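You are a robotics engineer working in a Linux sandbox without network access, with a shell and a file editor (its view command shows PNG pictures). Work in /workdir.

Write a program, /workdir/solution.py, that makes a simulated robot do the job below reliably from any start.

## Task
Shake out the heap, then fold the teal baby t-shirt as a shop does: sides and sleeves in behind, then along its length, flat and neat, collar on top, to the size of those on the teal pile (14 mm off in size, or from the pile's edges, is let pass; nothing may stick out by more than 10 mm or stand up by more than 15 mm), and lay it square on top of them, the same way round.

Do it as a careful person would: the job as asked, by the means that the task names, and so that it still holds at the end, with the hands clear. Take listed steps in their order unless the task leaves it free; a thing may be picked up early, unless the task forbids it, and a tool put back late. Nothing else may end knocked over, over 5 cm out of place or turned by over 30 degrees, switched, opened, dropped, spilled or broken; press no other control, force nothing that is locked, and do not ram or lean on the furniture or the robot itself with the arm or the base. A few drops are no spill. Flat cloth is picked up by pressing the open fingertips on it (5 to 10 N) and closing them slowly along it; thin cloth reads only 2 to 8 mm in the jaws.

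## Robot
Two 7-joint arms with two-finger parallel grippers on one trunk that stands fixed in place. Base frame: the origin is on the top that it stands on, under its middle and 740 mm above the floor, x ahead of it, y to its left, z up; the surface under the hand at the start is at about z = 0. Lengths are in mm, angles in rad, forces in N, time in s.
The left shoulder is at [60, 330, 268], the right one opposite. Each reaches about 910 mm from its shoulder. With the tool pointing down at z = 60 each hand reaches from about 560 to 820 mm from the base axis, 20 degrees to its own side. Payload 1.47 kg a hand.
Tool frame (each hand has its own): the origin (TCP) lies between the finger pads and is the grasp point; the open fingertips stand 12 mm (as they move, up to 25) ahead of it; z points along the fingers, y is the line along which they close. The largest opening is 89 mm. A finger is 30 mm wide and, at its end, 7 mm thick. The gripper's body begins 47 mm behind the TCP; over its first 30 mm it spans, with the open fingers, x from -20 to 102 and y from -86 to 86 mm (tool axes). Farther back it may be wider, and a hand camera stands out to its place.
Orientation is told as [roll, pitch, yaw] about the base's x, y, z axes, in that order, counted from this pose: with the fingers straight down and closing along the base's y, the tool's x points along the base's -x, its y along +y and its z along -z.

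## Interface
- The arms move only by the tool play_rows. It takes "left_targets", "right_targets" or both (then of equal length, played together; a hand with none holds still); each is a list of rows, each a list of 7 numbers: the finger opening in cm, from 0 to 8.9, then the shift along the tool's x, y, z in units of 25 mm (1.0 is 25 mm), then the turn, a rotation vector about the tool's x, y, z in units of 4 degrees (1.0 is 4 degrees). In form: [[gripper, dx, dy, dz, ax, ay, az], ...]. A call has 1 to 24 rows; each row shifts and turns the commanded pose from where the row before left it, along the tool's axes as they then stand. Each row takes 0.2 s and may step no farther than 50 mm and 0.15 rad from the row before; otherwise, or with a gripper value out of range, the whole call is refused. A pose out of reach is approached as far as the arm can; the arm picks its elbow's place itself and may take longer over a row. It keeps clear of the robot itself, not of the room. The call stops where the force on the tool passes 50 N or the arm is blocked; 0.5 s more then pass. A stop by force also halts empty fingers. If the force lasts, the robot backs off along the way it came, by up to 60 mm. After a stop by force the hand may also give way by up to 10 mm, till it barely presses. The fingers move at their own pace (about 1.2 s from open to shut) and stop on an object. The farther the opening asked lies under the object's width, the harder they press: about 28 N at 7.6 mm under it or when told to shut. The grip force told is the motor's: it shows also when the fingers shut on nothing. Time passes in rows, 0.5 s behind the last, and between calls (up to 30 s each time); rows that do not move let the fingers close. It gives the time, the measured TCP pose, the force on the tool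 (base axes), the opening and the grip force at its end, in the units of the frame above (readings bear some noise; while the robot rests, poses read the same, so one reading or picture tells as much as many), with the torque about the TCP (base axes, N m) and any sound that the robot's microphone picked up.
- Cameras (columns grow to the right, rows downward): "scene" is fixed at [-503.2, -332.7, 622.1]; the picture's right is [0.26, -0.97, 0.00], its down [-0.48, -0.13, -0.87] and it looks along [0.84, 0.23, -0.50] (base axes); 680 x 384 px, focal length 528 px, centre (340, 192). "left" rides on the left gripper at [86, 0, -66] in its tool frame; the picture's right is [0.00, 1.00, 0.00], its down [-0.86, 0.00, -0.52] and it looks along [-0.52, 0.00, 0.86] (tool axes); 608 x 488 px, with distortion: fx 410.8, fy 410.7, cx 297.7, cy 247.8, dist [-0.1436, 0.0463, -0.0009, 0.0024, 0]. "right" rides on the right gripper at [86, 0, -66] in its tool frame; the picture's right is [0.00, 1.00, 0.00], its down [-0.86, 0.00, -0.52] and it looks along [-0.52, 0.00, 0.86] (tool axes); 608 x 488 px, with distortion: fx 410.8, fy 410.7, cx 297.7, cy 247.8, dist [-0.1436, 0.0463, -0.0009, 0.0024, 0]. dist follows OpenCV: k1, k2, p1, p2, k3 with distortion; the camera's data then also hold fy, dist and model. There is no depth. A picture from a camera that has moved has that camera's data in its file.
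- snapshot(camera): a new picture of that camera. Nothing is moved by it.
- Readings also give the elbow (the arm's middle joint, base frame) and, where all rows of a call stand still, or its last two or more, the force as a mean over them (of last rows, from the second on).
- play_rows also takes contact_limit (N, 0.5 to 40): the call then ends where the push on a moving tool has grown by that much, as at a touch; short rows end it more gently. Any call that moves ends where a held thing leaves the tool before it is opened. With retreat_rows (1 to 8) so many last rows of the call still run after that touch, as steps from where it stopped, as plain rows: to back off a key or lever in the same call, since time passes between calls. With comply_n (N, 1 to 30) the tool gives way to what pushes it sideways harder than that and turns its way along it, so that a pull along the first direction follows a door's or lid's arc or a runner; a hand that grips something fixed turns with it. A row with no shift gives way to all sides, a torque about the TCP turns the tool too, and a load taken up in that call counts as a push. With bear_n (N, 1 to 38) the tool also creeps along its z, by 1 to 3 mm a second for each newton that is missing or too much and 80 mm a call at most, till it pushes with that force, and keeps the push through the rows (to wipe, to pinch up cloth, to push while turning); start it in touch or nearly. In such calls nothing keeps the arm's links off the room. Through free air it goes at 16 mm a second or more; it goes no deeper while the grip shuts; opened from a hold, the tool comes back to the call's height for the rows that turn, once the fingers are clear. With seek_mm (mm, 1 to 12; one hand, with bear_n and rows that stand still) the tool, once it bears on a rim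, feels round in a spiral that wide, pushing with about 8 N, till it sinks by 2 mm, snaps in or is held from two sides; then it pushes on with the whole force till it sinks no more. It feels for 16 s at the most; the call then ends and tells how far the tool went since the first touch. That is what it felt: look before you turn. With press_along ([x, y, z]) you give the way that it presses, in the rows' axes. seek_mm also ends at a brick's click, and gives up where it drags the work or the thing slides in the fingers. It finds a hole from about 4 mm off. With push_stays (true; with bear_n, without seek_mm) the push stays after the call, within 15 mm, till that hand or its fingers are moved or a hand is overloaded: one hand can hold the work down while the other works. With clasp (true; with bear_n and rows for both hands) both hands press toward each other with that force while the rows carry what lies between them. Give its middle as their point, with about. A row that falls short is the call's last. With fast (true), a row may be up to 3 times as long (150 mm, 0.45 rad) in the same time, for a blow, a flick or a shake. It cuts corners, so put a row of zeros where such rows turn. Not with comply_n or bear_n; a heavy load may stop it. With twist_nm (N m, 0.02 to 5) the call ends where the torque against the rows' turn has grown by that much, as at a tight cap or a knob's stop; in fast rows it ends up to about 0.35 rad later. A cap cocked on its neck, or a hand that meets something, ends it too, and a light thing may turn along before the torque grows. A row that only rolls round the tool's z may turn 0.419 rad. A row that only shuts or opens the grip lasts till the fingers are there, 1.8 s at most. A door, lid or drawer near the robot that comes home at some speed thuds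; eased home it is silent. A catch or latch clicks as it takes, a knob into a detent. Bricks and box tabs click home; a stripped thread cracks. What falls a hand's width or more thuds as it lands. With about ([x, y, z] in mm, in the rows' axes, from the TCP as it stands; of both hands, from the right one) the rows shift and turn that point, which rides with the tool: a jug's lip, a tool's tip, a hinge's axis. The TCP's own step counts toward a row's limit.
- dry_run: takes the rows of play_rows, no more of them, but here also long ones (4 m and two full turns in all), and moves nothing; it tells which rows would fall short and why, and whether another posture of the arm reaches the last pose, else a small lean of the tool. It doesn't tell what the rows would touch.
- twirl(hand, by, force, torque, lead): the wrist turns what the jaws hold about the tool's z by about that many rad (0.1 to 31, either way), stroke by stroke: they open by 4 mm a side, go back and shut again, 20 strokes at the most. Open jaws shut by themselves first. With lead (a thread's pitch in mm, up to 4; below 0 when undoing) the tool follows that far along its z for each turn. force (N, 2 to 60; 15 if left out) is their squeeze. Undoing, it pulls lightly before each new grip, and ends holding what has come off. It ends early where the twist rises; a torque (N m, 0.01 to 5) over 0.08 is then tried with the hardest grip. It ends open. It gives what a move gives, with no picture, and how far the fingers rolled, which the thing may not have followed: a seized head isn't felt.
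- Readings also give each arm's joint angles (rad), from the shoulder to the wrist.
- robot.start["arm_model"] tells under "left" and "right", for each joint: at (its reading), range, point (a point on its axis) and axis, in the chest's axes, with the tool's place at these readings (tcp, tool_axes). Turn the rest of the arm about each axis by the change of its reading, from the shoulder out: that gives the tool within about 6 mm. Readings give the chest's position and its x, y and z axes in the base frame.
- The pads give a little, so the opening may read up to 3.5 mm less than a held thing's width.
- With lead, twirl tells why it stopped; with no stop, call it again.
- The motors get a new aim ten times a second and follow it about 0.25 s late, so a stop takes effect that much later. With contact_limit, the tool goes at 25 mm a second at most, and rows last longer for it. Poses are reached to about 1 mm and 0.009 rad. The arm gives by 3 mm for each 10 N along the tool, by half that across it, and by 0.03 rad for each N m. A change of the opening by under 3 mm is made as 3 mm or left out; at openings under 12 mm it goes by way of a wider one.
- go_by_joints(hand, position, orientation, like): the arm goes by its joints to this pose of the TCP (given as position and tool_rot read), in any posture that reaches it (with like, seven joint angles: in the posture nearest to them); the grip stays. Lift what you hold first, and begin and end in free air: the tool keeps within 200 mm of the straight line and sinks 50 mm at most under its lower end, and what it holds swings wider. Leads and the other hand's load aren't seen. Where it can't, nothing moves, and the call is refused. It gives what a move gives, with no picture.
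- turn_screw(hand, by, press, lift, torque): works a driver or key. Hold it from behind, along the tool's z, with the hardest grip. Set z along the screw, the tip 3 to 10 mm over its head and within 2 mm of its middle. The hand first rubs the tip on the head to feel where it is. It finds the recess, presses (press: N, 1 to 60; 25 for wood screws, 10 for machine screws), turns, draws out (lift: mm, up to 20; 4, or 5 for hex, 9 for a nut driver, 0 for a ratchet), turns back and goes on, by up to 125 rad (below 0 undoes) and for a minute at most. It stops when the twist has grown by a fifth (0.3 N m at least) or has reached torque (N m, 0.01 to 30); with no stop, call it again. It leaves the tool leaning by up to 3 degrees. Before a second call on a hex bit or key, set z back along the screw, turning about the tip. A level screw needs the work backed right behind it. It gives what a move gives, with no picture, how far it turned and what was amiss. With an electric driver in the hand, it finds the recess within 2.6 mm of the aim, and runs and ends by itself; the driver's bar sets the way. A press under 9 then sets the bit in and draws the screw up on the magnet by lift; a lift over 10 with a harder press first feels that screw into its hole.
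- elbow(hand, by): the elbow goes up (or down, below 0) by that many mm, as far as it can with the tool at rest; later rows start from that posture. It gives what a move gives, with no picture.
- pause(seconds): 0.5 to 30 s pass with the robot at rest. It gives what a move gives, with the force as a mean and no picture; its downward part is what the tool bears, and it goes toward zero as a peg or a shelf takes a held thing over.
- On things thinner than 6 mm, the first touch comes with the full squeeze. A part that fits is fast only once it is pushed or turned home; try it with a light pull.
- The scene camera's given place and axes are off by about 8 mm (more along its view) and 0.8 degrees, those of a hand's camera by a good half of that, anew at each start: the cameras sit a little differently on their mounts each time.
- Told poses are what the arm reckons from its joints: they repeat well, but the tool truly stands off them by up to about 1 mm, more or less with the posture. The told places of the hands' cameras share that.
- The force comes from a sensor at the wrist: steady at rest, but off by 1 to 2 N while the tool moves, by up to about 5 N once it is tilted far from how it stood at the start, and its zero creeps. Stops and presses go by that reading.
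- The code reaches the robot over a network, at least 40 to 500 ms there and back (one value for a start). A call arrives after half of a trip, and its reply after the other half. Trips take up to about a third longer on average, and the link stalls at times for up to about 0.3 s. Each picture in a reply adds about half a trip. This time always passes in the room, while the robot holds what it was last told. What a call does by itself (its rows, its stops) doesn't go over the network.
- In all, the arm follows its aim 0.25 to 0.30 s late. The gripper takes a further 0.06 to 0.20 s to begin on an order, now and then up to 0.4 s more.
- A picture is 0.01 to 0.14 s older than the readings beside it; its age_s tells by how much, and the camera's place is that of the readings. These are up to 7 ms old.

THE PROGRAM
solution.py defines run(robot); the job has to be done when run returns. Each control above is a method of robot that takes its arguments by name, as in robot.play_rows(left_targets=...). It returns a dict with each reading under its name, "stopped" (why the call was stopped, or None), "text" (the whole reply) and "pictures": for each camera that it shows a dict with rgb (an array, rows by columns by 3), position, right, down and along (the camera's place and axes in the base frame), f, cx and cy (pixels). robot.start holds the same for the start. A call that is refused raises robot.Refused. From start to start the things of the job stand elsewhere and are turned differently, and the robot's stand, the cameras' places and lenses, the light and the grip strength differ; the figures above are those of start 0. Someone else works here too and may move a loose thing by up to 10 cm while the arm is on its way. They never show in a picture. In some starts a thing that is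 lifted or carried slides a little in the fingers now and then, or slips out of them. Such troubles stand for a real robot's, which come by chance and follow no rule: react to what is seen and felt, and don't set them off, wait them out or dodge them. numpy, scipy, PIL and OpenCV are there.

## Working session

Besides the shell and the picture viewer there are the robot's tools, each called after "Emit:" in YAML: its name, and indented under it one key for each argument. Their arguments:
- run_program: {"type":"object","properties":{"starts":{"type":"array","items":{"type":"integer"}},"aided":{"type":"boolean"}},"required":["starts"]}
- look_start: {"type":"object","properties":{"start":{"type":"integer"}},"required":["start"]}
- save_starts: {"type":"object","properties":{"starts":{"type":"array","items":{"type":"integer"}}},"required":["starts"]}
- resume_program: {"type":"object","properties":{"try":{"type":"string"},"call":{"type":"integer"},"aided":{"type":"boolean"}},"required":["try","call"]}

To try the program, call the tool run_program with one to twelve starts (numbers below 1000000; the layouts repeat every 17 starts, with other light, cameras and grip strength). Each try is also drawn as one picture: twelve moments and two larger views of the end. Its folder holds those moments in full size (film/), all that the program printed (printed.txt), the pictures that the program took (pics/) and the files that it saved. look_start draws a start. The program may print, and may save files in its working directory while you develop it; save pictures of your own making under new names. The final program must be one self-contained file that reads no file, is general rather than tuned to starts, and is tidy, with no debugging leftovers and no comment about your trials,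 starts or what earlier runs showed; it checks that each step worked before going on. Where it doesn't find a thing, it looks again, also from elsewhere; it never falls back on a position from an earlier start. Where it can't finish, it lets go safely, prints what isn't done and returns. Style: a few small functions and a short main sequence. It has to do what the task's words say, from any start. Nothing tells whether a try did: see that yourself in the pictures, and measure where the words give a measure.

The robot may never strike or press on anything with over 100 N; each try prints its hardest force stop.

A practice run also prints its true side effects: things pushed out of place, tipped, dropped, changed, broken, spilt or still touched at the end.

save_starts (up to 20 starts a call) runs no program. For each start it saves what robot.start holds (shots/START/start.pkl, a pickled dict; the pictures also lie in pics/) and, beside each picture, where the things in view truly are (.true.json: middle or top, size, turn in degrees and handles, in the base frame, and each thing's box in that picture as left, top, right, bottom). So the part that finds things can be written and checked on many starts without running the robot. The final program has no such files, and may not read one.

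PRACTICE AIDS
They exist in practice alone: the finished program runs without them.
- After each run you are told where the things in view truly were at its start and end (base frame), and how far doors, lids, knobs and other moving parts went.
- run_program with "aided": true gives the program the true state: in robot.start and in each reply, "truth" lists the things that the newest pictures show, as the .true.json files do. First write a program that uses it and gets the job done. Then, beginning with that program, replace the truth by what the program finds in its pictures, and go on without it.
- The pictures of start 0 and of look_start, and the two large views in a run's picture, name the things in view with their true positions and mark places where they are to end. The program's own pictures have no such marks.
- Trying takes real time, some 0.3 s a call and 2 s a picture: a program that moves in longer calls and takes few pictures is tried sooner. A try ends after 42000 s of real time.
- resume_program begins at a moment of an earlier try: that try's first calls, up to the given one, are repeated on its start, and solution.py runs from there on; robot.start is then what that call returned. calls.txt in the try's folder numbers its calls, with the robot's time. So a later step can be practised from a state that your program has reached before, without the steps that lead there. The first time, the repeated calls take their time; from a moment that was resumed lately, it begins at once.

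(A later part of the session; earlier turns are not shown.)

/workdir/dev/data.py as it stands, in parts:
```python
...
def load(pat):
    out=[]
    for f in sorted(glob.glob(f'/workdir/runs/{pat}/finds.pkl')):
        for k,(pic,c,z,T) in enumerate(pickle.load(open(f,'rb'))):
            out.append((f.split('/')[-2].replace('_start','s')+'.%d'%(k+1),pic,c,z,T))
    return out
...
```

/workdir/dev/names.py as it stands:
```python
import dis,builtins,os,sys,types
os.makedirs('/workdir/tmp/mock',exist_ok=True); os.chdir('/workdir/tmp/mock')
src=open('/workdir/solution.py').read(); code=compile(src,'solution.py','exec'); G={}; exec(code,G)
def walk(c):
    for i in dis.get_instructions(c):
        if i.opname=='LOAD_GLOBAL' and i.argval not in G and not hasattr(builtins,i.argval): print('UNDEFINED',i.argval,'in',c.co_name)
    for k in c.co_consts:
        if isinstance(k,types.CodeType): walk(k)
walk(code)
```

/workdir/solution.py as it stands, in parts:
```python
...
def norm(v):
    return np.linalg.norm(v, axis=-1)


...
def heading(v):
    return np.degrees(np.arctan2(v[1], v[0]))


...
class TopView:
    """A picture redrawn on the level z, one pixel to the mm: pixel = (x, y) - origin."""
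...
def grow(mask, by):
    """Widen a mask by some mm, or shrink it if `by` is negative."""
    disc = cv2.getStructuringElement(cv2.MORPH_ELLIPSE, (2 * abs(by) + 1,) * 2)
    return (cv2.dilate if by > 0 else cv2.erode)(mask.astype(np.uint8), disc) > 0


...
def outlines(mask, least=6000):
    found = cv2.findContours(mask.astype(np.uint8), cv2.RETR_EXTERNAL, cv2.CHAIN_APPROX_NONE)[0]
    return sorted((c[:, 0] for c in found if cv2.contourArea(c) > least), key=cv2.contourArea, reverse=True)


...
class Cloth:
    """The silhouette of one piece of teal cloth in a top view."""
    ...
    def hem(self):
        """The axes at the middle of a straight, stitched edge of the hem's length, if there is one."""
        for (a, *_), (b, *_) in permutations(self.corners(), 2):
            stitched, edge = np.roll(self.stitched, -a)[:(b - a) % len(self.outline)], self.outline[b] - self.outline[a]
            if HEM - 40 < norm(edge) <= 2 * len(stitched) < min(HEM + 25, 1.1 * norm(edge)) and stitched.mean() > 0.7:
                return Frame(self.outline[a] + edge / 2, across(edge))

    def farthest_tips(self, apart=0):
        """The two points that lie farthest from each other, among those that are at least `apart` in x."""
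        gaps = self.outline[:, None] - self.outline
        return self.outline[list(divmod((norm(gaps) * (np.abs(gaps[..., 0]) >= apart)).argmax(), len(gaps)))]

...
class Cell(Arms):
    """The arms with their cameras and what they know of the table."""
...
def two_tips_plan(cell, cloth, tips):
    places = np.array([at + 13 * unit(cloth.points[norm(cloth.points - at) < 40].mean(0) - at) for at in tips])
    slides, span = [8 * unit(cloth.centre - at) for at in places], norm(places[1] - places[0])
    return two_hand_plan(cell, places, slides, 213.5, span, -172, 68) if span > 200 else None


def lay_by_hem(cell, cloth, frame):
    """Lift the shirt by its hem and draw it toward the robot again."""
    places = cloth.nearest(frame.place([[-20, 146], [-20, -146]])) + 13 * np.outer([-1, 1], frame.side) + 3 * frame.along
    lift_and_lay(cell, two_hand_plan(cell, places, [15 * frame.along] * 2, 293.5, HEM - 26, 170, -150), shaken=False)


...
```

```bash
cd /workdir && cat dev/p3_cell.py dev/p4_unfold.py
```

```text
# ---------------------------------------------------------------- the robot at its table

def far(start, goal):
    return norm((goal - start)[[0, 1, 3, 4, 5]]) > 95


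def raised(poses, heights):
    return {hand: moved(poses[hand], dz=max(0, z - poses[hand][2])) for hand, z in zip(HANDS, heights)}


class Cell(Arms):
    """The arms with their cameras and what they know of the table."""

    MAP_CENTRE, MAP_HALF = np.array([260.0, -100.0]), (380, 720)

    def __init__(self, robot):
        super().__init__(robot)
        self.mount = {hand: np.zeros(6) for hand in HANDS}
        self.map_origin = self.MAP_CENTRE - self.MAP_HALF
        self.table = self.room = self.spot = self.shirt_at = self.pile_at = self.pile_top = None

    def picture(self, hand):
        return remounted(self.robot.snapshot(camera=hand)["pictures"][hand], self.mount[hand])

    def travel(self, goals):
        """Go to these poses by the safest route through free air; a hand without one keeps out of the way."""
        goals = {**PARKS, **goals}
        routes = [] if any(far(self.at[hand], goals[hand]) for hand in HANDS) else [[goals]]
        for heights, (first, _) in product(((245, 245), (245, 415), (415, 245)), permutations(HANDS)):
            up, aside, over = (raised(poses, heights) for poses in (self.at, PARKS, goals))
            routes += [[up, {**up, first: over[first]}, over, goals],
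                       [up, {**up, first: aside[first]}, {**over, first: aside[first]}, over, goals]]
        for stage in min(routes, key=self.risk):
            for hand in HANDS:
                if far(self.at[hand], stage[hand]):
                    self.swing(hand, stage[hand])
            if max(np.abs(stage[hand] - self.at[hand])[:7 if stage is goals else 6].max() for hand in HANDS) > 0.5:
                self.move(stage, step=80)

    def risk(self, route):
        risk = 0
        for start, goal in zip([self.at] + route, route):
            length = max(norm(goal[hand][:6] - start[hand][:6]) for hand in HANDS)
            if length > 1:
                plan = {hand: arc(hand, start[hand], goal[hand], 12) for hand in HANDS if norm(goal[hand] - start[hand]) > 1}
                margins = self.margins(plan, start, 20)
                risk += np.sum(np.minimum(np.subtract(margins, 15), 0) ** 2) + length + 100
        return risk

    def margins(self, plan, resting, berth=0):
        """The room that the hands have along their tracks: to things, to the ends of their reach, to each other."""
        room = [min(reach_margin(hand, p), self.clearance(p)) for hand in plan for p in plan[hand]]
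        count = len(room) // len(plan)
        pairs = zip(*(plan.get(hand, [resting[hand]] * count) for hand in HANDS))
        return room + [pair_margin(*pair) - berth for pair in pairs]

    def pieces(self, picture, near, z):
        """The pieces of cloth on the table that a picture shows, the nearest to a point first."""
        view = TopView(picture, near, z, (330, 400))
        pieces = [Cloth(view, c) for c in outlines(grow(grow(view.teal, 2), -2))]
        return sorted((c for c in pieces if sample(self.table, c.centre - self.map_origin)),
                      key=lambda c: norm(c.centre - near))

    def look(self, at, height, tilt=20.0):
        """A picture from above a point."""
        hand = "left" if at[1] > -100 else "right"
        poses = [view_pose(np.clip(at, [190, -750], [400, 450]), height, 180 + turn * SIDE[hand], tilt) for turn in (0, -30, -60, -90)]
        self.travel({hand: max(poses, key=lambda p: min(reach_margin(hand, p), self.clearance(p), 15))})
        self.robot.pause(seconds=0.5)
        return self.picture(hand)

    def find(self, near, z, height, not_at=np.inf):
        """The piece of cloth nearest to a point; it is looked for from several places."""
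        for attempt in range(5):
            picture = self.look(near + 70 * (attempt > 1) * direction(120 * attempt), min(height + 60 * attempt, 560))
            for cloth in [c for c in self.pieces(picture, near, z) if norm(c.centre - not_at) > 25][:1]:
                near = cloth.centre
                if cloth.whole or attempt == 4:
                    return cloth
        raise Setback("the cloth is not to be seen")

    def find_shirt(self, z=2.0, height=520):
        cloth = self.find(self.shirt_at, z, height, self.pile_at)
        self.shirt_at = cloth.centre
        return cloth

    def relief(self, at, floor):
        """Two pictures from side by side, and the height of everything round a point."""
        return Relief([self.look(at + [25, aside], floor + 315, 24) for aside in (45, -45)], at, floor)

    def posts(self):
        return np.vstack([POSTS, [*self.pile_at, 115, 50]])

    def clearance(self, p):
        """The gap between a hand and what stands on the table, which is taken to lean away upward."""
        if self.room is None:
            return post_margin(p)
        fingers = Frame(p[:2], direction(p[3])).place(list(product((-15, 15), (-p[6] / 2 - 7, p[6] / 2 + 7))))
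        centres = np.vstack([spheres(p), np.c_[fingers, [p[2]] * 4]])
        room = sample(self.room, centres[:, :2] - self.map_origin) - np.r_[HAND_SHAPE[:, 3], [3] * 4]
        return min(post_margin(p, self.posts()), (room + 0.33 * centres[:, 2] + 3 * np.maximum(centres[:, 2] - 320, 0)).min())

    def assign(self, *choices, need=-8):
        """Give each track of the best choice the hand, and the way round, that leave the most room."""
        plans = []
        for rank, tracks in enumerate(choices):
            for hands, turns in product(permutations(HANDS, len(tracks)), product((0, 180), repeat=len(tracks))):
                plan = {hand: np.array(track) for hand, track in zip(hands, tracks)}
                for (hand, track), turn in zip(plan.items(), turns):
                    middle = track.mean(0)
                    track[:, 3] += wrist_yaw(hand, middle, middle[3] + turn) - middle[3]
                    track[:] = [within_reach(hand, p) for p in track]
                margins = self.margins(plan, PARKS)
                stretch = sum(norm(track[0, :2] - BASE[hand]) for hand, track in plan.items())
                plans.append((min(margins), np.minimum(margins, 40).mean() - 0.005 * sum(turns) - 0.01 * stretch - 2 * rank, plan))
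        least, _, plan = max(plans, key=lambda p: 3 * min(p[0], 10) + p[1])
        self.least, self.best = least, plan
        return plan if least > need else None

    def pinch(self, plan, least=1.1):
        """Set the open fingertips on the cloth at each track's first pose, and close them on the way to its second.
        A hand whose jaws read less than `least` tries again, lower."""
        self.travel({hand: moved(track[0], dz=105) for hand, track in plan.items()})
        closing = ((0, 6), (0, 6), (0, 0), (0, 0), (0.2, 0), (0.4, 0), (0.6, 0), (1, 0))
        unsure = plan
        for lower in (0, 1.2, 2.4):
            self.move({hand: [moved(track[0] + share * (track[1] - track[0]), dz=dz - lower) for share, dz in closing]
                       for hand, track in unsure.items()}, step=12)
            unsure = {hand: track for hand, track in plan.items() if self.opening(hand) < least}
            if not unsure:
                break
        self.check_hold(plan)

    def check_hold(self, hands):
        if any(self.opening(hand) < 1.1 for hand in hands):
            raise Setback("there is no cloth in the jaws")

    def carry(self, plan, first=2, last=None, step=45.0):
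        self.move({hand: track[first:last] for hand, track in plan.items()}, step)
        self.check_hold(plan)

    def press(self, hand, p, force):
        """Bring the fingertips down from a pose above the cloth until they press on it."""
        self.travel({hand: moved(p, dz=50)})
        self.move({hand: p}, step=12)
        self.move({hand: moved(p, dz=-44)}, step=4, contact_limit=force)

    def release(self, hands, way):
        """Open, and in rising brush the held edge out along `way`, as far as there is room."""
        paths = {}
        for hand in hands:
            at = moved(self.at[hand], opening=24)
            brush = way * np.clip(1 + self.clearance(moved(at, way, 10)) / norm(way), 0, 1)
            paths[hand] = [moved(at, share * brush, dz) for share, dz in ((0, 0), (0, 0), (0.6, 2), (1, 25), (1, 110))]
        self.move(paths)

    def let_go(self):
        """Open the jaws, and rise clear of the table."""
        at = {hand: moved(p, opening=max(p[6], 30)) for hand, p in self.at.items()}
        self.move({hand: [p, p, p, moved(p, dz=max(0, 130 - p[2]))] for hand, p in at.items()})


def survey(cell):
    """Look the table over, calibrate the cameras, and find the heap, the pile and room to work."""
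    stations = [([280, 100], [280, -520], 520, 180), ([280, 210], [280, -330], 420, 95),
                ([430, 120], [430, -300], 480, 265), ([280, 330], [280, -150], 520, 180)]
    pictures, views = {hand: [] for hand in HANDS}, []
    for *places, height, yaw in stations:
        cell.travel({hand: view_pose(at, height, yaw) for hand, at in zip(HANDS, places)})
        for hand in HANDS:
            pictures[hand].append(cell.robot.snapshot(camera=hand)["pictures"][hand])
    for hand, y in zip(HANDS, (150, -350)):
        cell.mount[hand] = mount_error(pictures[hand], np.array([260, y]))
        views += [TopView(remounted(p, cell.mount[hand]), cell.MAP_CENTRE, 2, cell.MAP_HALF) for p in pictures[hand]]
    bare = [view.bare_table() for view in views]
    votes = np.sum(bare, axis=0)
    cell.table = filled(cv2.convexHull(np.concatenate(outlines(votes > 0, 20000)))[:, 0], votes.shape)
    teal = opened(np.any([view.teal for view in views], axis=0) & (votes == 0), 6)
    pieces = [c for c in outlines(teal) if cell.table[filled(c, votes.shape)].mean() > 0.7][:2]
    if len(pieces) < (2 if cell.pile_at is None else 1):
        raise Setback("the shirt and the pile are not both to be seen")
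    places = [c.mean(0) + cell.map_origin for c in pieces]
    if cell.pile_at is None:
        cell.pile_at = places[np.argmax([cv2.contourArea(c) / np.prod(cv2.minAreaRect(c)[1]) for c in pieces])]
    cell.shirt_at, *others = sorted(places, key=lambda at: -norm(at - cell.pile_at))
    cell.pile_at = others[0] if others else cell.pile_at
    clear_below = 2 * votes >= np.sum([view.seen & ~view.teal for view in views], axis=0).clip(1)
    clear_above = np.any([view.raised(mask | view.teal, 70) for view, mask in zip(views, bare)], axis=0)
    cloth = grow(np.any([filled(cv2.convexHull(c)[:, 0], votes.shape) for c in pieces], axis=0), 12)
    cell.room = -depth_map(grow(grow(clear_below & clear_above | cloth, 14), -14))
    cell.spot = work_spot(cell)


def work_spot(cell):
    """The middle of the best place to spread the shirt, with its length along x."""
    spots = np.array(list(product(range(200, 330, 2), range(-120, 140, 4))), float)
    shape = PATTERN - [LENGTH / 2, 0]
    rim = np.vstack([shape, -shape, [[-LENGTH / 2, 0], [LENGTH / 2, 0]]])
    places = spots[:, None] + rim
    posts = (norm(places[:, :, None] - cell.posts()[:, :2]) - cell.posts()[:, 2]).min(2)
    room = np.minimum(sample(cell.room, places - cell.map_origin), posts).min(1)
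    return spots[np.argmax(np.minimum(room, 25) - 1.5 * np.abs(spots[:, 1]))]


# ---------------------------------------------------------------- shaking out

def grip(at, yaw, opening, slide, z=0.5):
    """The open and the shut pose of a pinch that slides a little as it closes."""
    return [pose(at, z, yaw, opening), pose(at + slide, z, yaw)]


def nip(at, way, opening, lean=0.0, z=0.5):
    """The open and the shut pose of a grip on an edge: one finger stands on `at`, the other comes along `way` to meet it.
    With a lean, the one stays on the table while the other stands on a thick stack."""
    return [pose(at - way * width / 2, z + (width / 2 + 4) * np.sin(np.radians(lean)), heading(way) + 90, width, -lean * way)
            for width in (opening, 0)]


def shake(cell, hands):
    flicks = [(55, 30), (-55, 30)] * 2 + [(0, 70), (0, -50)] * 2 + [(0, 0)] * 3
    cell.move({hand: [moved(cell.at[hand], (dx, 0), dz) for dx, dz in flicks] for hand in hands}, step=145)


def lift_and_lay(cell, plan, shaken=True):
    """Each track holds the grip, three poses on the way up, and the way down onto the table."""
    if not plan:
        raise Setback("there is no room to lift the shirt")
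    cell.pinch(plan)
    cell.carry(plan, last=5)
    if shaken:
        shake(cell, plan)
    cell.carry(plan, first=5)
    track = next(iter(plan.values()))
    cell.release(plan, 22 * unit(track[-1, :2] - track[-2, :2]))
    cell.shirt_at = cell.spot


def one_hand_plan(cell, grasp):
    """Hang the shirt from one grip and draw it out to the left: a tip of it then lies at its right end."""
    at, z, yaw = grasp[1][:2], grasp[1][2], grasp[1][3]
    start, end = cell.spot - [0, 165], cell.spot + [0, 185]
    lift = grasp + [pose(at, z + 75, yaw), pose(at + 45 * unit(cell.spot - at), 275 + 3 * z, yaw)]
    choices = [[lift + [pose(over, z, turned) for over, z in ((cell.spot, 415), (start, 375), (start, 340), (end, 10))]]
               for turned in yaw + wrap(270 - yaw) + np.array([0, 180, -180])]
    return cell.assign(choices[0]) or cell.assign(*choices[1:])


def one_tip_plan(cell, cloth, skip, near=None):
    """Take the most promising tip that is within reach, or the one nearest to a point."""
    def promise(corner):
        at = cloth.outline[corner[0]]
        stitched = np.take(cloth.stitched, corner[0] + np.arange(-20, 21), mode="wrap").mean()
        return 100 * stitched + corner[2] / 2 + norm(at - cloth.centre) if near is None else -norm(at - near)

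    tips = sorted(cloth.corners(), key=promise, reverse=True)
    for i, inward, _ in tips[skip % 3 * (near is None):] + tips:
        at = cloth.outline[i] + 16 * inward
        plan = one_hand_plan(cell, grip(at, heading(inward), 36, 8 * unit(cloth.centre - at)))
        if plan:
            return plan


def two_hand_plan(cell, places, slides, drop, span, start, end):
    """Tracks that lay out what hangs `drop` mm below two grips, along x between two distances from the work spot."""
    choices, middle = [], places.mean(0)
    turn = wrap(90 - heading(places[1] - places[0]), 180)
    for inset, skew in product((0, 10, 20), (0, 15, 35, -35)):
        first, last = (cell.spot + [x - np.sign(x) * inset / 2, 0] for x in (start, end))
        top = cell.spot + 0.9 * (last - cell.spot)
        way = [(top, drop + 60), (cell.spot, drop + 100), (first, drop + 60), (first, drop + 22), (last, 6.5)]
        choices.append([])
        for place, slide in zip(places, slides):
            aside = span / 2 * direction(heading(place - middle) + turn)
            yaw = heading(middle - place) - skew * np.sign(aside[1])
            choices[-1].append(grip(place, yaw, 30, slide) + [pose(place + 0.7 * (top - middle), 0.67 * drop, yaw)]
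                               + [pose(at + aside, z, yaw + turn) for at, z in way])
    return cell.assign(*choices)


def two_tips_plan(cell, cloth, tips):
    places = np.array([at + 13 * unit(cloth.points[norm(cloth.points - at) < 40].mean(0) - at) for at in tips])
    slides, span = [8 * unit(cloth.centre - at) for at in places], norm(places[1] - places[0])
    return two_hand_plan(cell, places, slides, 213.5, span, -172, 68) if span > 200 else None


def lay_by_hem(cell, cloth, frame):
    """Lift the shirt by its hem and draw it toward the robot again."""
    places = cloth.nearest(frame.place([[-20, 146], [-20, -146]])) + 13 * np.outer([-1, 1], frame.side) + 3 * frame.along
    lift_and_lay(cell, two_hand_plan(cell, places, [15 * frame.along] * 2, 293.5, HEM - 26, 170, -150), shaken=False)


def far_end(cloth, frame, side, width):
    """How far the cloth reaches along a frame, in a band beside its middle line."""
    local = frame.local(cloth.outline)
    return np.median(np.sort(local[np.abs(local[:, 1] - side) < width / 2, 0])[-int(0.45 * width):])


def collar_on_top(cloth, frame):
    """Whether the shoulders have flopped onto the shirt, so that the collar's seams show on it."""
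    length = far_end(cloth, frame, 0, 100)
    collar, plain = (cv2.GaussianBlur(patch(cloth.view, frame, (at - 25, at + 25), 25), (0, 0), 1).std() for at in (2 * length - 312, 80))
    return 222 < length < 256 and collar > 1.7 * plain


def turn_collar(cell, cloth, frame):
    """Turn back the shoulders, which have flopped onto the shirt; the fingers skim over the layers under them."""
    starts = {side: frame.place([2 * far_end(cloth, frame, side, 40) - 298, side]) for side in (77, -77)}
    plan = cell.assign(*[[fold_track(start, frame.place([end, side]), 40, 7, arch=1.0, z=V["skim"][0], lean=V["skim"][1]) for side, start in starts.items()]
                         for end in range(313, 272, -8)])
    if not plan:
        raise Setback("there is no room to turn the collar back")
    fold_over(cell, plan, frame.along)


def open_further(cell, cloth, last, attempt):
    """Choose a step by what shows of the shirt and by the step before, take it, and give its name."""
    body, misfit = fit_body(cloth)
    hem = cloth.hem() if misfit >= 12 else None if cloth.face_up else body
    if hem is body and last != "collar" and collar_on_top(cloth, body):
        log("WAY collar")
        turn_collar(cell, cloth, body)
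        return "collar"
    if hem and last != "hem":
        log("WAY hem")
        lay_by_hem(cell, cloth, hem)
        return "hem"
    if misfit >= 12 and last in ("one tip", "collar"):
        log("WAY tips")
        lift_and_lay(cell, two_tips_plan(cell, cloth, cloth.farthest_tips()))
        return "two tips"
    if misfit >= 12 and last == "two tips":
        log("WAY across")
        lift_and_lay(cell, two_tips_plan(cell, cloth, cloth.farthest_tips(apart=150)))
        return "other diagonal"
    log("WAY tip")
    sleeve = body.place([250, -230 if cloth.face_up else 230]) if misfit < 12 else None
    lift_and_lay(cell, one_tip_plan(cell, cloth, attempt, sleeve))
    return "one tip"


def spread_face_down(cell):
    """Shake the shirt out until it lies flat with its print underneath and its hem toward the robot."""
    last = None
    for attempt in range(20):
        cloth = cell.find_shirt()
        body, body_misfit = fit_body(cloth)
        frame, misfit = fit_pattern(cloth, body)
        log("sleeves", np.abs(np.percentile(body.local(cloth.outline)[:, 1], [0, 100])).round(), round(body_misfit), round(misfit), "hem", body.origin.round(), round(heading(body.along)), "UP" * cloth.face_up)
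        if last and not cloth.face_up and max(misfit, body_misfit) < 12 and far_end(cloth, body, 0, 100) > LENGTH - 6:
            return cloth, frame
        check_time(cell)
        try:
            last = open_further(cell, cloth, last, attempt)
        except Setback as e:
            log("  SETBACK", e)
            last = None
            cell.let_go()
    raise Setback("the shirt would not spread out flat")
```

```bash
cd /workdir && cat dev/p5_fold.py dev/p6_stack.py dev/m12.py dev/dbg.py
```

```text
# ---------------------------------------------------------------- folding

def fold_track(start, end, opening, last_z, arch=0.8, z=0.5, lean=0):
    """A grip whose inner finger stands on `start`, and the arc that takes it over to `end`."""
    way, radius = unit(end - start), norm(end - start) / 2
    track = nip(start, way, opening, lean, z)
    for angle in np.linspace(0, np.pi, 9)[1:]:
        height = arch * radius * np.sin(angle) + last_z * min(1, 2 * angle / np.pi)
        track.append(pose(start + way * radius * (1 - np.cos(angle)), height, track[0][3]))
    return track


def fold_over(cell, plan, way, least=1.1):
    cell.pinch(plan, least)
    cell.carry(plan)
    cell.release(plan, 26 * way)


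def slide(cell, start, goal, height, force=8, overshoot=0):
    """Press on the folded shirt with open fingers, and shift and turn it from one frame to another."""
    turn = wrap(heading(goal.along) - heading(start.along))
    turn += overshoot * np.sign(turn)
    plan = cell.assign(*[[np.linspace(pose(start.origin, height, yaw, OPEN), pose(goal.origin, height, yaw + turn, OPEN), 7)]
                         for yaw in heading(start.along) + np.array([90, 135, 45, 0] if abs(turn) > 1 else [0, 90])])
    if not plan:
        raise Setback("there is no room to slide the shirt")
    for hand, track in plan.items():
        cell.press(hand, track[0], force)
        cell.move({hand: cell.at[hand] + track[1:] - track[0]}, step=25)
        cell.move({hand: moved(cell.at[hand], dz=90)})


def fold_side(cell, cloth, frame, side, line):
    """Turn one side and its sleeve over; `line` gives the fold's distance from the middle along the shirt."""
    local = frame.local(cloth.outline) * [1, side]
    sleeve = local[local[:, 1] > local[:, 1].max() - 12].mean(0)

    def track(along, edge, slack, last_z):
        start, end = edge - 22, 2 * line(along) - (edge - 22) + slack
        return fold_track(frame.place([along, side * start]), frame.place([along, side * end]), 28, last_z)

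    arm = track(sleeve[0] - 5, sleeve[1], 8, 10)
    seams = [track(along, np.max(side * np.array(edges(cloth, frame, along))), 0, 7) for along in (22, 40, 58)]
    plan = cell.assign(*[(arm, seam) for seam in seams])
    if not plan:
        raise Setback("there is no room to fold a side in")
    fold_over(cell, plan, -side * frame.side)


def find_strip(cell, along):
    """The axes at the hem of the shirt with its sides folded in, and its length and width."""
    cloth = cell.find_shirt(z=6)
    middle, size = box(cloth, along)
    frame = Frame(middle.place([-size[0] / 2, 0]), middle.along)
    log("strip", size.round(), frame.origin.round(), [np.round(edges(cloth, frame, at)).astype(int).tolist() for at in range(10, 310, 40)])
    return frame, size


def fold_sides(cell, cloth, frame, width, side):
    """Fold in the given side, and then the other. The first will trail on the way to the pile and slacken
    at the hem, so it is taken in a little more there."""
    taper = np.poly1d([V["taper"] / 240, -V["taper"]])
    fold_side(cell, cloth, frame, side, taper + width / 2)
    cloth = cell.find_shirt(z=4)
    frame, _ = fit_pattern(cloth, frame, folded=side)
    stations = np.arange(20, 290, 30)
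    first = np.poly1d(np.polyfit(stations, [np.max(side * np.array(edges(cloth, frame, at))) for at in stations], 1))
    log("edges", [np.round(edges(cloth, frame, at)).astype(int).tolist() for at in range(10, 310, 40)])
    fold_side(cell, cloth, frame, -side, lambda along: np.clip(width + taper(along) - first(along), width / 2 - 8, width / 2 + 8))
    return find_strip(cell, frame.along)


def find_packet(cell):
    cloth = cell.find_shirt(z=12, height=330)
    return cloth, *box(cloth, print_direction(cloth))


def half_fold_plan(cell, frame, length, need):
    """Bring the shoulders over onto the hem. They go up first, which draws the hem in by about 45 mm."""
    held, end = length - 46, V["land"]
    way = [(held - 4, 45), (held - 5, 90), (held - 6, 125), (0.73 * held + 0.27 * end, 120),
           (0.43 * held + 0.57 * end, 103), (end + 36, 62), (end, 20)]
    grips = {side: nip(frame.place([held, side]), -frame.along, 34) for side in (64, -64)}
    return cell.assign([track + [pose(frame.place([along, side]), z, track[0][3]) for along, z in way]
                        for side, track in grips.items()], need=need)


def find_hem(cell, frame):
    """How far along a frame the hem lies, seen past the raised shoulders."""
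    view = TopView(cell.picture("left"), frame.place([45, 0]), 6, (90, 90))
    local = frame.local(np.argwhere(opened(view.teal, 3))[:, ::-1] + view.origin)
    cv2.imwrite("hem.png", view.rgb[..., ::-1].transpose(1, 0, 2)[::-1, ::-1])
    if len(local) < 500:
        raise Setback("the hem is not to be seen")
    return np.percentile(local[:, 0], 3)


def fold_in_half(cell, frame, size, side):
    plan = half_fold_plan(cell, frame, size[0], 1)
    if not plan:
        grasp = Frame(frame.place([90, 0]), frame.along)
        slide(cell, grasp, Frame(grasp.origin - (frame.origin[0] - cell.spot[0] + 194) * frame.along, frame.along), 36)
        frame, size = find_strip(cell, frame.along)
        plan = half_fold_plan(cell, frame, size[0], -8)
    if not plan:
        raise Setback("there is no room to fold the shirt in half")
    cell.pinch(plan, 3.0)
    cell.carry(plan, last=-2)
    hem = find_hem(cell, frame)
    log("hem at", round(hem), frame.place([hem, 0]).round())
    shift = np.clip(hem - 45, -20, 20) * frame.along + V["taper"] / 2 * side * frame.side
    cell.carry({hand: [moved(p, shift) for p in track] for hand, track in plan.items()}, first=-2)
    cell.release(plan, -26 * frame.along)
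    cell.shirt_at = frame.place([hem + size[0] / 4, 0])


def turn_round(cell):
    """Turn the folded shirt on the table until its collar points away from the robot."""
    stage = Frame(cell.spot - [15, 20], [1, 0])
    for _ in range(3):
        cloth, packet, size = find_packet(cell)
        log("packet", packet.origin.round(), round(heading(packet.along)), size.round())
        if abs(heading(packet.along)) < 18:
            return cloth, packet, size
        slide(cell, packet, stage, 42, overshoot=10)
        cell.shirt_at = stage.origin
    raise Setback("the folded shirt would not turn")


def check_packet(cloth, packet, size, wanted):
    """The size must be the pile's, and the collar must lie level with the hem and flat, without deep shadows."""
    bee = Frame(cloth.yellow.mean(0), packet.along)
    collar, chest = (patch(cloth.view, bee, along, 65, cloth.view.light) for along in ((72, 115), (40, 60)))
    log("staged", (size - wanted).round(), "collar", round(np.percentile(collar, 3) / np.median(chest), 2), "bee", (size[0] / 2 - packet.local(bee.origin)[0]).round())
    if np.abs(size - wanted).max() > 12:
        raise Setback("the folded shirt is not of the pile's size")
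    if size[0] / 2 - packet.local(bee.origin)[0] > PRINT_TO_COLLAR + 13:
        raise Setback("the hem sticks out from under the collar")
    if np.percentile(collar, 3) < 0.69 * np.median(chest):
        raise Setback("the collar does not lie flat")


# ---------------------------------------------------------------- stacking

def find_pile(cell):
    """The axes and the size of the pile's top shirt."""
    if cell.pile_top is None:
        cell.pile_at = cell.find(cell.pile_at, 30, 380).centre
        cell.pile_top = np.percentile(cell.relief(cell.pile_at, 20).within(Frame(cell.pile_at, [1, 0]), 120)[:, 2], 90)
    cloth = cell.find(cell.pile_at, cell.pile_top - 20, 330)
    cell.pile_at = cloth.centre
    return box(cloth, print_direction(cloth))


def leading_side(cell, pile):
    """The side of the pile that faces away from the work spot."""
    return np.sign(pile.side @ (pile.origin - cell.spot))


def drag_plan(cell, packet, width, pile, top):
    """Take the packet by one side, draw it round the arm's base and up onto the pile. Its other side never
    leaves the ground, which keeps the folds shut."""
    side, held = leading_side(cell, pile), width / 2 - 34
    base = min(BASE.values(), key=lambda at: norm(pile.origin - at))
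    track = nip(packet.place([0, side * held]), -side * packet.side, 44, 14)
    yaw, turn, way = track[0][3], wrap(heading(pile.along) - heading(packet.along)), side * pile.side
    ramp = [(-116, 87, 12), (-71, 90, 14), (-41, 90, 20), (-10, 59, 28), (V["over"], 14, V["end_lean"])]
    ramp = [pose(pile.origin + (held + along) * way, top + z, yaw + turn, 0, lean * way) for along, z, lean in ramp]
    start = packet.place([0, side * (held + 20)])
    asides = np.outer(np.arange(-72, 73, 4), across(unit(ramp[0][:2] - start)))
    for share in np.linspace(0, 0.875, 8):
        options = start + share * (ramp[0][:2] - start) + asides * (share > 0)
        turned = turn * np.clip(2 * share - 0.8, 0, 1)
        lean = 12 * side * direction(heading(packet.side) + turned)
        gap = np.minimum(norm(options - base) - 174, norm(options + 4.7 * lean - base) - 178)
        room = np.minimum(sample(cell.room, options - cell.map_origin), 105) + 3 * np.minimum(gap, 0)
        height = np.interp(share, (0, 0.45), (35, V["cruise"]))
        track.append(pose(options[np.argmax(room - 0.2 * norm(asides))], height, yaw + turned, 0, lean))
    return cell.assign([track + ramp])


def lay_on_pile(cell, packet, width, pile, top):
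    plan = drag_plan(cell, packet, width, pile, top)
    if not plan:
        raise Setback("the pile is out of reach")
    cell.pinch(plan, 5.5)
    truth_now(cell, "drag0")
    cell.carry(plan, last=-4, step=25)
    truth_now(cell, "drag1")
    cell.carry(plan, first=-4, step=22)
    truth_now(cell, "drag2")
    way = leading_side(cell, pile) * pile.side
    cell.move({hand: [moved(cell.at[hand], out * way, dz, 26) for out, dz in ((0, 0), (6, 0), (26, 2), (46, 8), (60, 100))] for hand in plan})


def misfit_on_pile(cell, face, pile, size):
    """The axes of the shirt on the pile, and how far its outline stands out beyond the pile's on each side."""
    cloth = cell.find(pile.origin, cell.pile_top + 10, 380)
    now, likeness = recognise(face, TopView(cloth.view.picture, pile.origin, cell.pile_top + 22), pile)
    local = pile.local(cloth.outline)
    beyond = np.r_[local.max(0), -local.min(0)] - np.tile(size / 2, 2)
    log("ON PILE", pile.local(now.origin).round(), round(wrap(heading(now.along) - heading(pile.along))), round(likeness, 2), "beyond", beyond.round())
    judge(cell, cloth)
    if likeness < 0.55:
        raise Setback("the shirt has lost its shape on the way to the pile")
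    return now, beyond


def square_up(cell, face, pile, size):
    """Shift and turn the shirt on the pile, a little farther than it is off, since its layers give."""
    for attempt in range(3):
        now, beyond = misfit_on_pile(cell, face, pile, size)
        shift, turn = pile.origin - now.origin, wrap(heading(pile.along) - heading(now.along))
        if attempt == 2 or abs(turn) < 3.5 and np.abs(pile.local(now.origin)).max() < 6:
            return
        goal = Frame(pile.origin + 5 * unit(shift) * (norm(shift) > 4), direction(heading(pile.along) + 2 * np.sign(turn) * (abs(turn) > 2)))
        slide(cell, now, goal, cell.pile_top + 42, 5)


def pat_flat(cell, pile, size):
    """Press down what stands up on the shirt. Gives by how much its highest point then stands over the rest."""
    for attempt in range(7):
        relief = cell.relief(pile.origin, cell.pile_top)
        points = relief.within(pile, size - 12) - [0, 0, cell.pile_top]
        peak = points[points[:, 2] >= np.percentile(points[:, 2], 99)]
        *at, height = peak[norm(peak[:, :2] - np.median(peak[:, :2], axis=0)).argmin()]
        excess = height - min(np.median(points[:, 2]), 22)
        log("RELIEF", np.percentile(points[:, 2], [10, 50, 90, 99.5]).round(), pile.local(at).round(), "true", TRUTH.get("top_z", 0) - 40)
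        draw_relief(relief, cell.pile_top)
        if attempt == 6 or excess < 8:
            return excess
        out = at - min(BASE.values(), key=lambda base: norm(at - base))
        pat = pose(at, cell.pile_top + 45, heading(pile.along), 20, np.clip((215 - norm(out)) / 4, 0, 22) * unit(out))
        for hand, track in (cell.assign([[pat]], need=3) or {}).items():
            cell.press(hand, track[0], 10)
            cell.move({hand: moved(cell.at[hand], dz=90)})


def clear_pile(cell):
    """Lift the shirt off the pile if it lies there."""
    if norm(cell.shirt_at - cell.pile_at) < 130:
        points = cell.relief(cell.pile_at, cell.pile_top).within(Frame(cell.pile_at, [1, 0]), 150)
        shirt = points[points[:, 2] > cell.pile_top + 8, :2]
        if len(shirt) > 1000:
            lift_and_lay(cell, one_hand_plan(cell, grip(shirt.mean(0), 90, 44, np.array([8, 0]), cell.pile_top + 4)))


def stack(cell):
    """Bring the folded shirt onto the pile, and check that it lies square and flat there."""
    pile, size = find_pile(cell)
    cloth, packet, packet_size = turn_round(cell)
    check_packet(cloth, packet, packet_size, size)
    face = patch(TopView(cloth.view.picture, packet.origin, 22), packet, (-65, 65), 65)
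    lay_on_pile(cell, packet, packet_size[1], pile, cell.pile_top)
    square_up(cell, face, pile, size)
    if pat_flat(cell, pile, size) > 14:
        raise Setback("the shirt does not lie flat on the pile")
    now, beyond = misfit_on_pile(cell, face, pile, size)
    if beyond.max() > 10 or np.abs(pile.local(now.origin)).max() > 8 or abs(wrap(heading(now.along) - heading(pile.along))) > 5:
        raise Setback("the shirt does not lie square on the pile")
V = dict(over=13, end_lean=35, land=94, cruise=115, taper=9, skim=(6, 0), until=760)
class TimeUp(Exception): pass
def check_time(cell):
    if cell.reading["time_s"] > V["until"]: raise TimeUp
def one_round(cell):
    survey(cell)
    log("survey", cell.shirt_at, cell.pile_at, cell.spot)
    pickle.dump(dict(mount=cell.mount, table=cell.table, room=cell.room.astype(np.float16), spot=cell.spot, pile_at=cell.pile_at), open("cell.pkl", "wb"))
    clear_pile(cell)
    pile, size = find_pile(cell)
    log("pile", pile.origin.round(), round(heading(pile.along)), size.round(), cell.pile_top)
    cloth, frame = spread_face_down(cell)
    log("FLAT")
    if cell.reading["time_s"] > V["until"] - 200: raise TimeUp
    side = leading_side(cell, pile)
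    fold_in_half(cell, *fold_sides(cell, cloth, frame, size[1] - 9, side), side)
    stack(cell)
    log("DONE")
def run(robot):
    k = int(np.argmin(norm(np.array(STARTS) - robot.start["right_position"])))
    n = [0, 1, 3, 4, 5, 6, 7, 8, 9, 10, 12, 16, 2, 11, 13, 14, 15].index(k)
    V.update(skim=((6, 0), (4.5, 3))[n % 2])
    log(k, V)
    cell = Cell(robot)
    try:
        for _ in range(4):
            try:
                one_round(cell)
            except Setback as e:
                log("ROUND SETBACK", e)
                cell.let_go()
            check_time(cell)
    except TimeUp:
        pass
    print("t", cell.reading["time_s"], "real", round(time.time() - T0))

# ---- debugging wrappers (development only)
import time, pickle
LOG = open("log.txt", "w")
T0 = time.time()
def log(*a):
    print(*a, file=LOG, flush=True)
_move = Arms.move
LAST = [0, 0]
def _logged(self, paths, step=45.0, **o):
    try:
        _move(self, paths, step, **o)
    except Setback as e:
        log("  SETBACK", e, "|", self.reading["text"][:900].replace("\n", " "), self.reading["left_joint angles"], self.reading["right_joint angles"])
        raise
    finally:
        r = self.reading
        if r["time_s"] - LAST[0] > 8 and LAST[1] < 2:
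            LAST[1] += 1
            log("  SLOW", r["text"].replace("\n", " ")[420:1300])
        LAST[0] = r["time_s"]
        log("  mv t=%.1f real=%.0f" % (r["time_s"], time.time() - T0), *["%s cmd%s got%s yaw%.0f w%.1f F%s" % (h[0], np.round(np.atleast_2d(paths[h])[-1]).astype(int).tolist(), np.round(r[h + "_position"]).astype(int).tolist(), np.degrees(r[h + "_tool_rot"][2]), r[h + "_gripper_width"], np.round(r[h + "_ft_force"]).astype(int).tolist()) for h in paths], r["stopped"] or "")
Arms.move = _logged
COUNT = [0]
TRUTH = {}
_picture = Cell.picture
def _pic(self, hand):
    r = self.robot.snapshot(camera=hand)
    t = r.get("truth")
    for x in (t["things"] if isinstance(t, dict) else t or []):
        if x["name"].startswith("teal"):
            TRUTH.update(x)
            log("   truth", np.array(x["own_corners"]).astype(int).tolist(), [int(v) for v in x["neck"]], x["lies_open"], "top", x["top_z"], "corners", np.array(x["corners"]).astype(int).tolist())
    piles = [(np.array(x["centre"]).astype(int).tolist(), int(x["yaw"] + 90)) for x in (t["things"] if isinstance(t, dict) else t or []) if x["name"].startswith("folded")]
    if piles and piles != TRUTH.get("piles"):
        TRUTH["piles"] = piles
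        log("   piles", sorted(piles, key=lambda p: -p[0][2]))
    return remounted(r["pictures"][hand], self.mount[hand])
Cell.picture = _pic
def _refusals(robot):
    go = robot.go_by_joints
    def wrapped(**k):
        try:
            return go(**k)
        except robot.Refused as e:
            log("  REFUSED", k["hand"], np.round(k["position"]), np.round(k["orientation"], 2), str(e)[:200])
            raise
    return wrapped
def draw(cloth, tag="", marks=(), lines=(), half=260):
    v = cloth.view
    im = v.rgb[..., ::-1].copy()
    for l in lines:
        cv2.polylines(im, [np.round(np.array(l) - v.origin).astype(np.int32)], True, (255, 0, 255), 1)
    for m in marks:
        cv2.circle(im, tuple(int(c) for c in np.round(m - v.origin)), 4, (0, 0, 255), 1)
    c = np.round(cloth.centre - v.origin).astype(int)
    im = cv2.getRectSubPix(im, (2 * half, 2 * half), (float(c[0]), float(c[1])))
    COUNT[0] += 1
    cv2.imwrite("o%02d_%s.png" % (COUNT[0], tag), im.transpose(1, 0, 2)[::-1, ::-1])
def side_shot(cell, hand, tag):
    COUNT[0] += 1
    cv2.imwrite("o%02d_%s.png" % (COUNT[0], tag), cell.picture(hand)["rgb"][::-1, ::-1, ::-1])
SAVED = []
_find = Cell.find
def _found(self, near, z, height, *a):
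    c = _find(self, near, z, height, *a)
    SAVED.append((c.view.picture, c.centre, z, dict(TRUTH)))
    pickle.dump(SAVED, open("finds.pkl", "wb"))
    f, mis = fit_body(c)
    log("find", COUNT[0] + 1, c.centre.round(), c.area, "whole" if c.whole else "CUT", "up" if c.face_up else "", "hem None misfit", round(mis, 1))
    draw(c, "t%.0f" % self.reading["time_s"], [c.outline[i] for i, _, _ in c.corners()], [f.place(PATTERN)] if mis < 12 else [])
    return c
Cell.find = _found
_assign = Cell.assign
def _asg(self, *c, **k):
    p = _assign(self, *c, **k)
    log("  assign least %.0f" % self.least, p and {h: t[0, :4].round().tolist() for h, t in p.items()})
    return p
Cell.assign = _asg
STARTS = [[374.7, -462.1, 355.7], [433.7, -445.7, 295.3], [462.0, 34.8, 275.1], [413.5, -484.4, 287.4], [360.6, -529.4, 347.4], [367.0, -525.1, 308.3], [325.5, -423.1, 366.8], [390.4, -531.2, 339.7], [371.1, -453.5, 341.2], [383.0, -513.5, 352.3], [363.3, -536.4, 328.1], [394.2, -505.4, 332.9], [353.3, -486.7, 363.5], [356.9, -532.2, 320.0], [419.4, -484.4, 324.4], [379.1, -401.7, 312.0], [415.4, -470.9, 286.8]]
def oblique(cell, at, z):
    """side view from the right hand"""
    yaw = 90 if at[1] > -200 else 270
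    p = np.array([min(max(at[0], 275), 280), at[1] + (-150 if yaw == 90 else 170)])
    cell.travel({"right": pose(p, z + 83 + 30 * (yaw == 270), wrist_yaw("right", p, yaw), OPEN, -15 * direction(yaw))})
    side_shot(cell, "right", "side")

def draw_relief(r, floor):
    col = cv2.applyColorMap(np.clip((r.height - floor) * 6, 0, 255).astype(np.uint8), cv2.COLORMAP_JET); col[~r.sure] = 0
    COUNT[0] += 1
    cv2.imwrite("o%02d_h.png" % COUNT[0], cv2.resize(col, (520, 520)).transpose(1, 0, 2)[::-1, ::-1])
    SAVED.extend((p, r.origin + 130, floor, dict(TRUTH)) for p in r.pictures)
    pickle.dump(SAVED, open("finds.pkl", "wb"))
_swing = Arms.swing
def _swung(self, hand, goal):
    t = self.reading["time_s"]
    if not hasattr(self, "_wrapped"):
        self._wrapped = True
        try: self.robot.go_by_joints = _refusals(self.robot)
        except Exception as e: log("no wrap", e)
    try:
        _swing(self, hand, goal)
    finally:
        r = self.reading
        LAST[0] = r["time_s"]
        log("  mv swing %s %s dt%.1f J%s" % (hand, goal.round().astype(int).tolist(), r["time_s"] - t, np.round(r[hand + "_joint angles"], 1).tolist()), r["stopped"] or "")
Arms.swing = _swung
def truth_now(cell, tag, save=False):
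    r = cell.robot.snapshot(camera="scene")
    t = r.get("truth")
    for x in (t["things"] if isinstance(t, dict) else t or []):
        if x["name"].startswith("teal"):
            log("T", tag, np.array(x["own_corners"]).astype(int).tolist(), [int(v) for v in x["neck"]], x["lies_open"], "top", x["top_z"])
    log("T   piles", sorted([(np.array(x["centre"]).astype(int).tolist(), int(x["yaw"] + 90)) for x in (t["things"] if isinstance(t, dict) else t or []) if x["name"].startswith("folded")], key=lambda p: -p[0][2]))
    if save:
        cv2.imwrite("s_%s.png" % tag, r["pictures"]["scene"]["rgb"][..., ::-1])

def judge(cell, cloth):
    """true corners of the shirt in the frame of the pile's top shirt"""
    c, a = max(TRUTH.get("piles", [([200, -550, 30], 0)]), key=lambda p: p[0][2])
    f = Frame(c[:2], direction(a))
    if "corners" in TRUTH:
        log("JUDGE corners", f.local(np.array(TRUTH["corners"])[:, :2]).round().astype(int).tolist(), "own", f.local(np.array(TRUTH["own_corners"])[:, :2]).round().astype(int).tolist(),
            "neck", f.local(np.array(TRUTH["neck"][:2])).round(), "top", TRUTH["top_z"] - 40, "pile", c, a)
    im = TopView(cloth.view.picture, f.origin, 52, (200, 200))
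    rgb = im.rgb[..., ::-1].copy()
    m = np.c_[-f.side * 0.5, -f.along * 0.5, f.place([130, 130]) - im.origin]
    rgb = cv2.warpAffine(rgb, m, (520, 520), flags=cv2.WARP_INVERSE_MAP | cv2.INTER_LINEAR)
    cv2.rectangle(rgb, (260 - 163, 260 - 178), (260 + 163, 260 + 178), (255, 0, 255), 1)
    COUNT[0] += 1
    cv2.imwrite("o%02d_judge.png" % COUNT[0], rgb)
```

```bash
cd /workdir && cat dev/t_pol.py dev/data.py dev/build.sh; ls runs 2>/dev/null | tail -3; ls -d */ ; cat tmp/chk.py | head -30
```

```text
exec(open('/workdir/dev/data.py').read())
D=pickle.load(open('/workdir/tmp/odd.pkl','rb'))
from collections import Counter
C=Counter(); 
def kind(T,p):
    own=np.array(T['own_corners'])[:,:2]; d=norm(own-p)
    return '+'.join(sorted(set('hhss'[i] for i in np.flatnonzero(d<np.array([35,35,50,50]))))) or '?'
for name,pic,c,z,T,mis,area in D:
    if mis<12: continue
    cl=cloth_of(pic,c,z); ext=np.ptp(cl.outline,axis=0)
    k=int(name.split('.')[1])
    if ext.max()<270: continue
    own=np.array(T['own_corners'])[:,:2]
    h=cl.hem()
    if h is not None:
        pl=cl.nearest(h.place([[-20,146],[-20,-146]]))
        r=tuple(kind(T,p) for p in pl); C['hem',r,cl.mask[tuple(np.round(h.place([20,0])-cl.view.origin).astype(int)[::-1])]]+=1
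        if r!=('h','h'): print('hem',name,r)
        continue
    if k==4 and name[:3]>='031':
        t=cl.farthest_tips(); held=np.array([255,185]); low=cl.outline[norm(cl.outline-held).argmax()]
        C['first',tuple(sorted(kind(T,p) for p in t)),norm(t-low).min()<12]+=1
    elif ext[0]>200 and area>42000:
        r=tuple(sorted(kind(T,p) for p in cl.farthest_tips(150)))
        C['cross',r]+=1
        if r!=('s','s'): print('cross',name,r,end='; ')
print()
for k,v in sorted(C.items(),key=str): print(k,v)
import pickle,sys,time,glob,os
exec(''.join(open(f).read() for f in sorted(glob.glob('/workdir/dev/p[1-8]_*.py'))))
sys.path.insert(0,'/workdir/dev')
from tile import tile
np.set_printoptions(precision=2,suppress=True,linewidth=200)
def load(pat):
    out=[]
    for f in sorted(glob.glob(f'/workdir/runs/{pat}/finds.pkl')):
        for k,(pic,c,z,T) in enumerate(pickle.load(open(f,'rb'))):
            out.append((f.split('/')[-2].replace('_start','s')+'.%d'%(k+1),pic,c,z,T))
    return out
def cloth_of(pic,c,z):
    v=TopView(pic,c,z,(280,280))
    return min([Cloth(v,k) for k in outlines(grow(grow(v.teal,2),-2))],key=lambda k:norm(k.centre-c))
def show(im):
    return np.ascontiguousarray(im.transpose(1,0,2)[::-1,::-1])
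#!/bin/bash
# build.sh main.py  -> debug build
cd /workdir/dev; cat p[1-8]_*.py dbg.py "$@" > ../solution.py; python3 -c "import ast;ast.parse(open('/workdir/solution.py').read())"
python3 /workdir/dev/names.py
034_start7
034_start8
034_start9
dev/
pics/
runs/
shots/
start0/
tmp/
import runpy,pickle,numpy as np,os,glob,json,sys
os.chdir('/workdir/tmp/mock')
G=runpy.run_path('/workdir/solution.py')
g=G['run'].__globals__; globals().update(G)

for s in [0,1,3,4,5,6,7,8,9,10,11,12,14,15,16]:
    f=f'/workdir/runs/034_start{s}/cell.pkl'
    d=pickle.load(open(f if os.path.exists(f) else '/workdir/runs/034_start0/cell.pkl','rb'))
    class R: start=pickle.load(open(f'/workdir/shots/{s}/start.pkl','rb'))
    t=[x for f in glob.glob(f'/workdir/shots/{s}/pics/*.true.json') for x in json.load(open(f))['things'] if x['name'].startswith('folded') and x['centre'][2]>20][0]
    c=Cell(R); c.room=d['room'].astype(float); c.spot=d['spot']; c.pile_at=np.array(t['centre'][:2])
    pile=Frame(t['centre'][:2],direction(t['yaw']+90))
    drag_plan(c,Frame(c.spot-[15,20],direction(-10)),162,pile,40)
    h,tr=next(iter(c.best.items()))
    print(s,pile.origin.round(),round(t['yaw']+90),h,round(c.least),tr[0,3].round(),'reach',[round(reach_margin(h,p)) for p in tr][5:],'clear',[round(c.clearance(p)) for p in tr][5:])
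    if s in (1,7): print(tr[2:11,:3].round().astype(int).tolist())
```

```bash
cd /workdir && cat > tmp/chk2.py <<'E'
import runpy,pickle,numpy as np,os,glob,json,sys
os.chdir('/workdir/tmp/mock')
G=runpy.run_path('/workdir/solution.py')
g=G['run'].__globals__; globals().update(G)
def cloth_of(pic,c,z):
    v=TopView(pic,c,z,(280,280))
    return min([Cloth(v,k) for k in outlines(grow(grow(v.teal,2),-2))],key=lambda k:norm(k.centre-c))
D=pickle.load(open('/workdir/tmp/odd.pkl','rb'))
d=pickle.load(open('/workdir/runs/034_start0/cell.pkl','rb'))
class R: start=pickle.load(open('/workdir/shots/0/start.pkl','rb'))
c=Cell(R); c.room=d['room'].astype(float); c.spot=d['spot']; c.pile_at=d['pile_at']
g['lift_and_lay']=lambda cell,plan,shaken=True: plan
n=0
for name,pic,cc,z,T,mis,area in D:
    if mis<12 or name[:3]<'031': continue
    cl=cloth_of(pic,cc,z); ext=np.ptp(cl.outline,axis=0)
    k=int(name.split('.')[1])
    if ext.max()<270: continue
    h=cl.hem()
    if h is not None:
        lay_by_hem(c,cl,h); print('hem',name,round(heading(h.along)),round(c.least),end='; ')
    elif k>4 and ext[0]>200 and area>42000:
        t=cl.farthest_tips(150)
        p=two_tips_plan(c,cl,t); print('cross',name,t.round().astype(int).tolist(),round(c.least))
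E
time python3 tmp/chk2.py
```

```text
cross 031s7.6 [[376, 193], [154, -8]] 29
cross 032s0.5 [[351, 198], [81, -107]] 20
cross 032s7.6 [[359, -201], [185, 103]] 53
hem 033s1.6 -30 10; cross 033s1.8 [[341, -187], [190, 84]] 37
cross 033s16.6 [[389, 193], [238, -53]] 17
cross 034s6.6 [[414, -193], [264, 56]] 40
cross 034s6.8 [[335, 206], [84, -119]] 11
cross 034s6.10 [[351, -205], [109, 127]] 10
cross 034s6.12 [[322, 193], [172, -171]] 15
hem 034s7.6 -31 2; cross 034s7.8 [[327, 201], [177, -80]] 47
hem 034s7.10 51 4; cross 034s7.12 [[343, -193], [193, 86]] 45
hem 034s7.14 52 0; 
real	0m28.252s
user	0m22.882s
sys	0m1.992s
```

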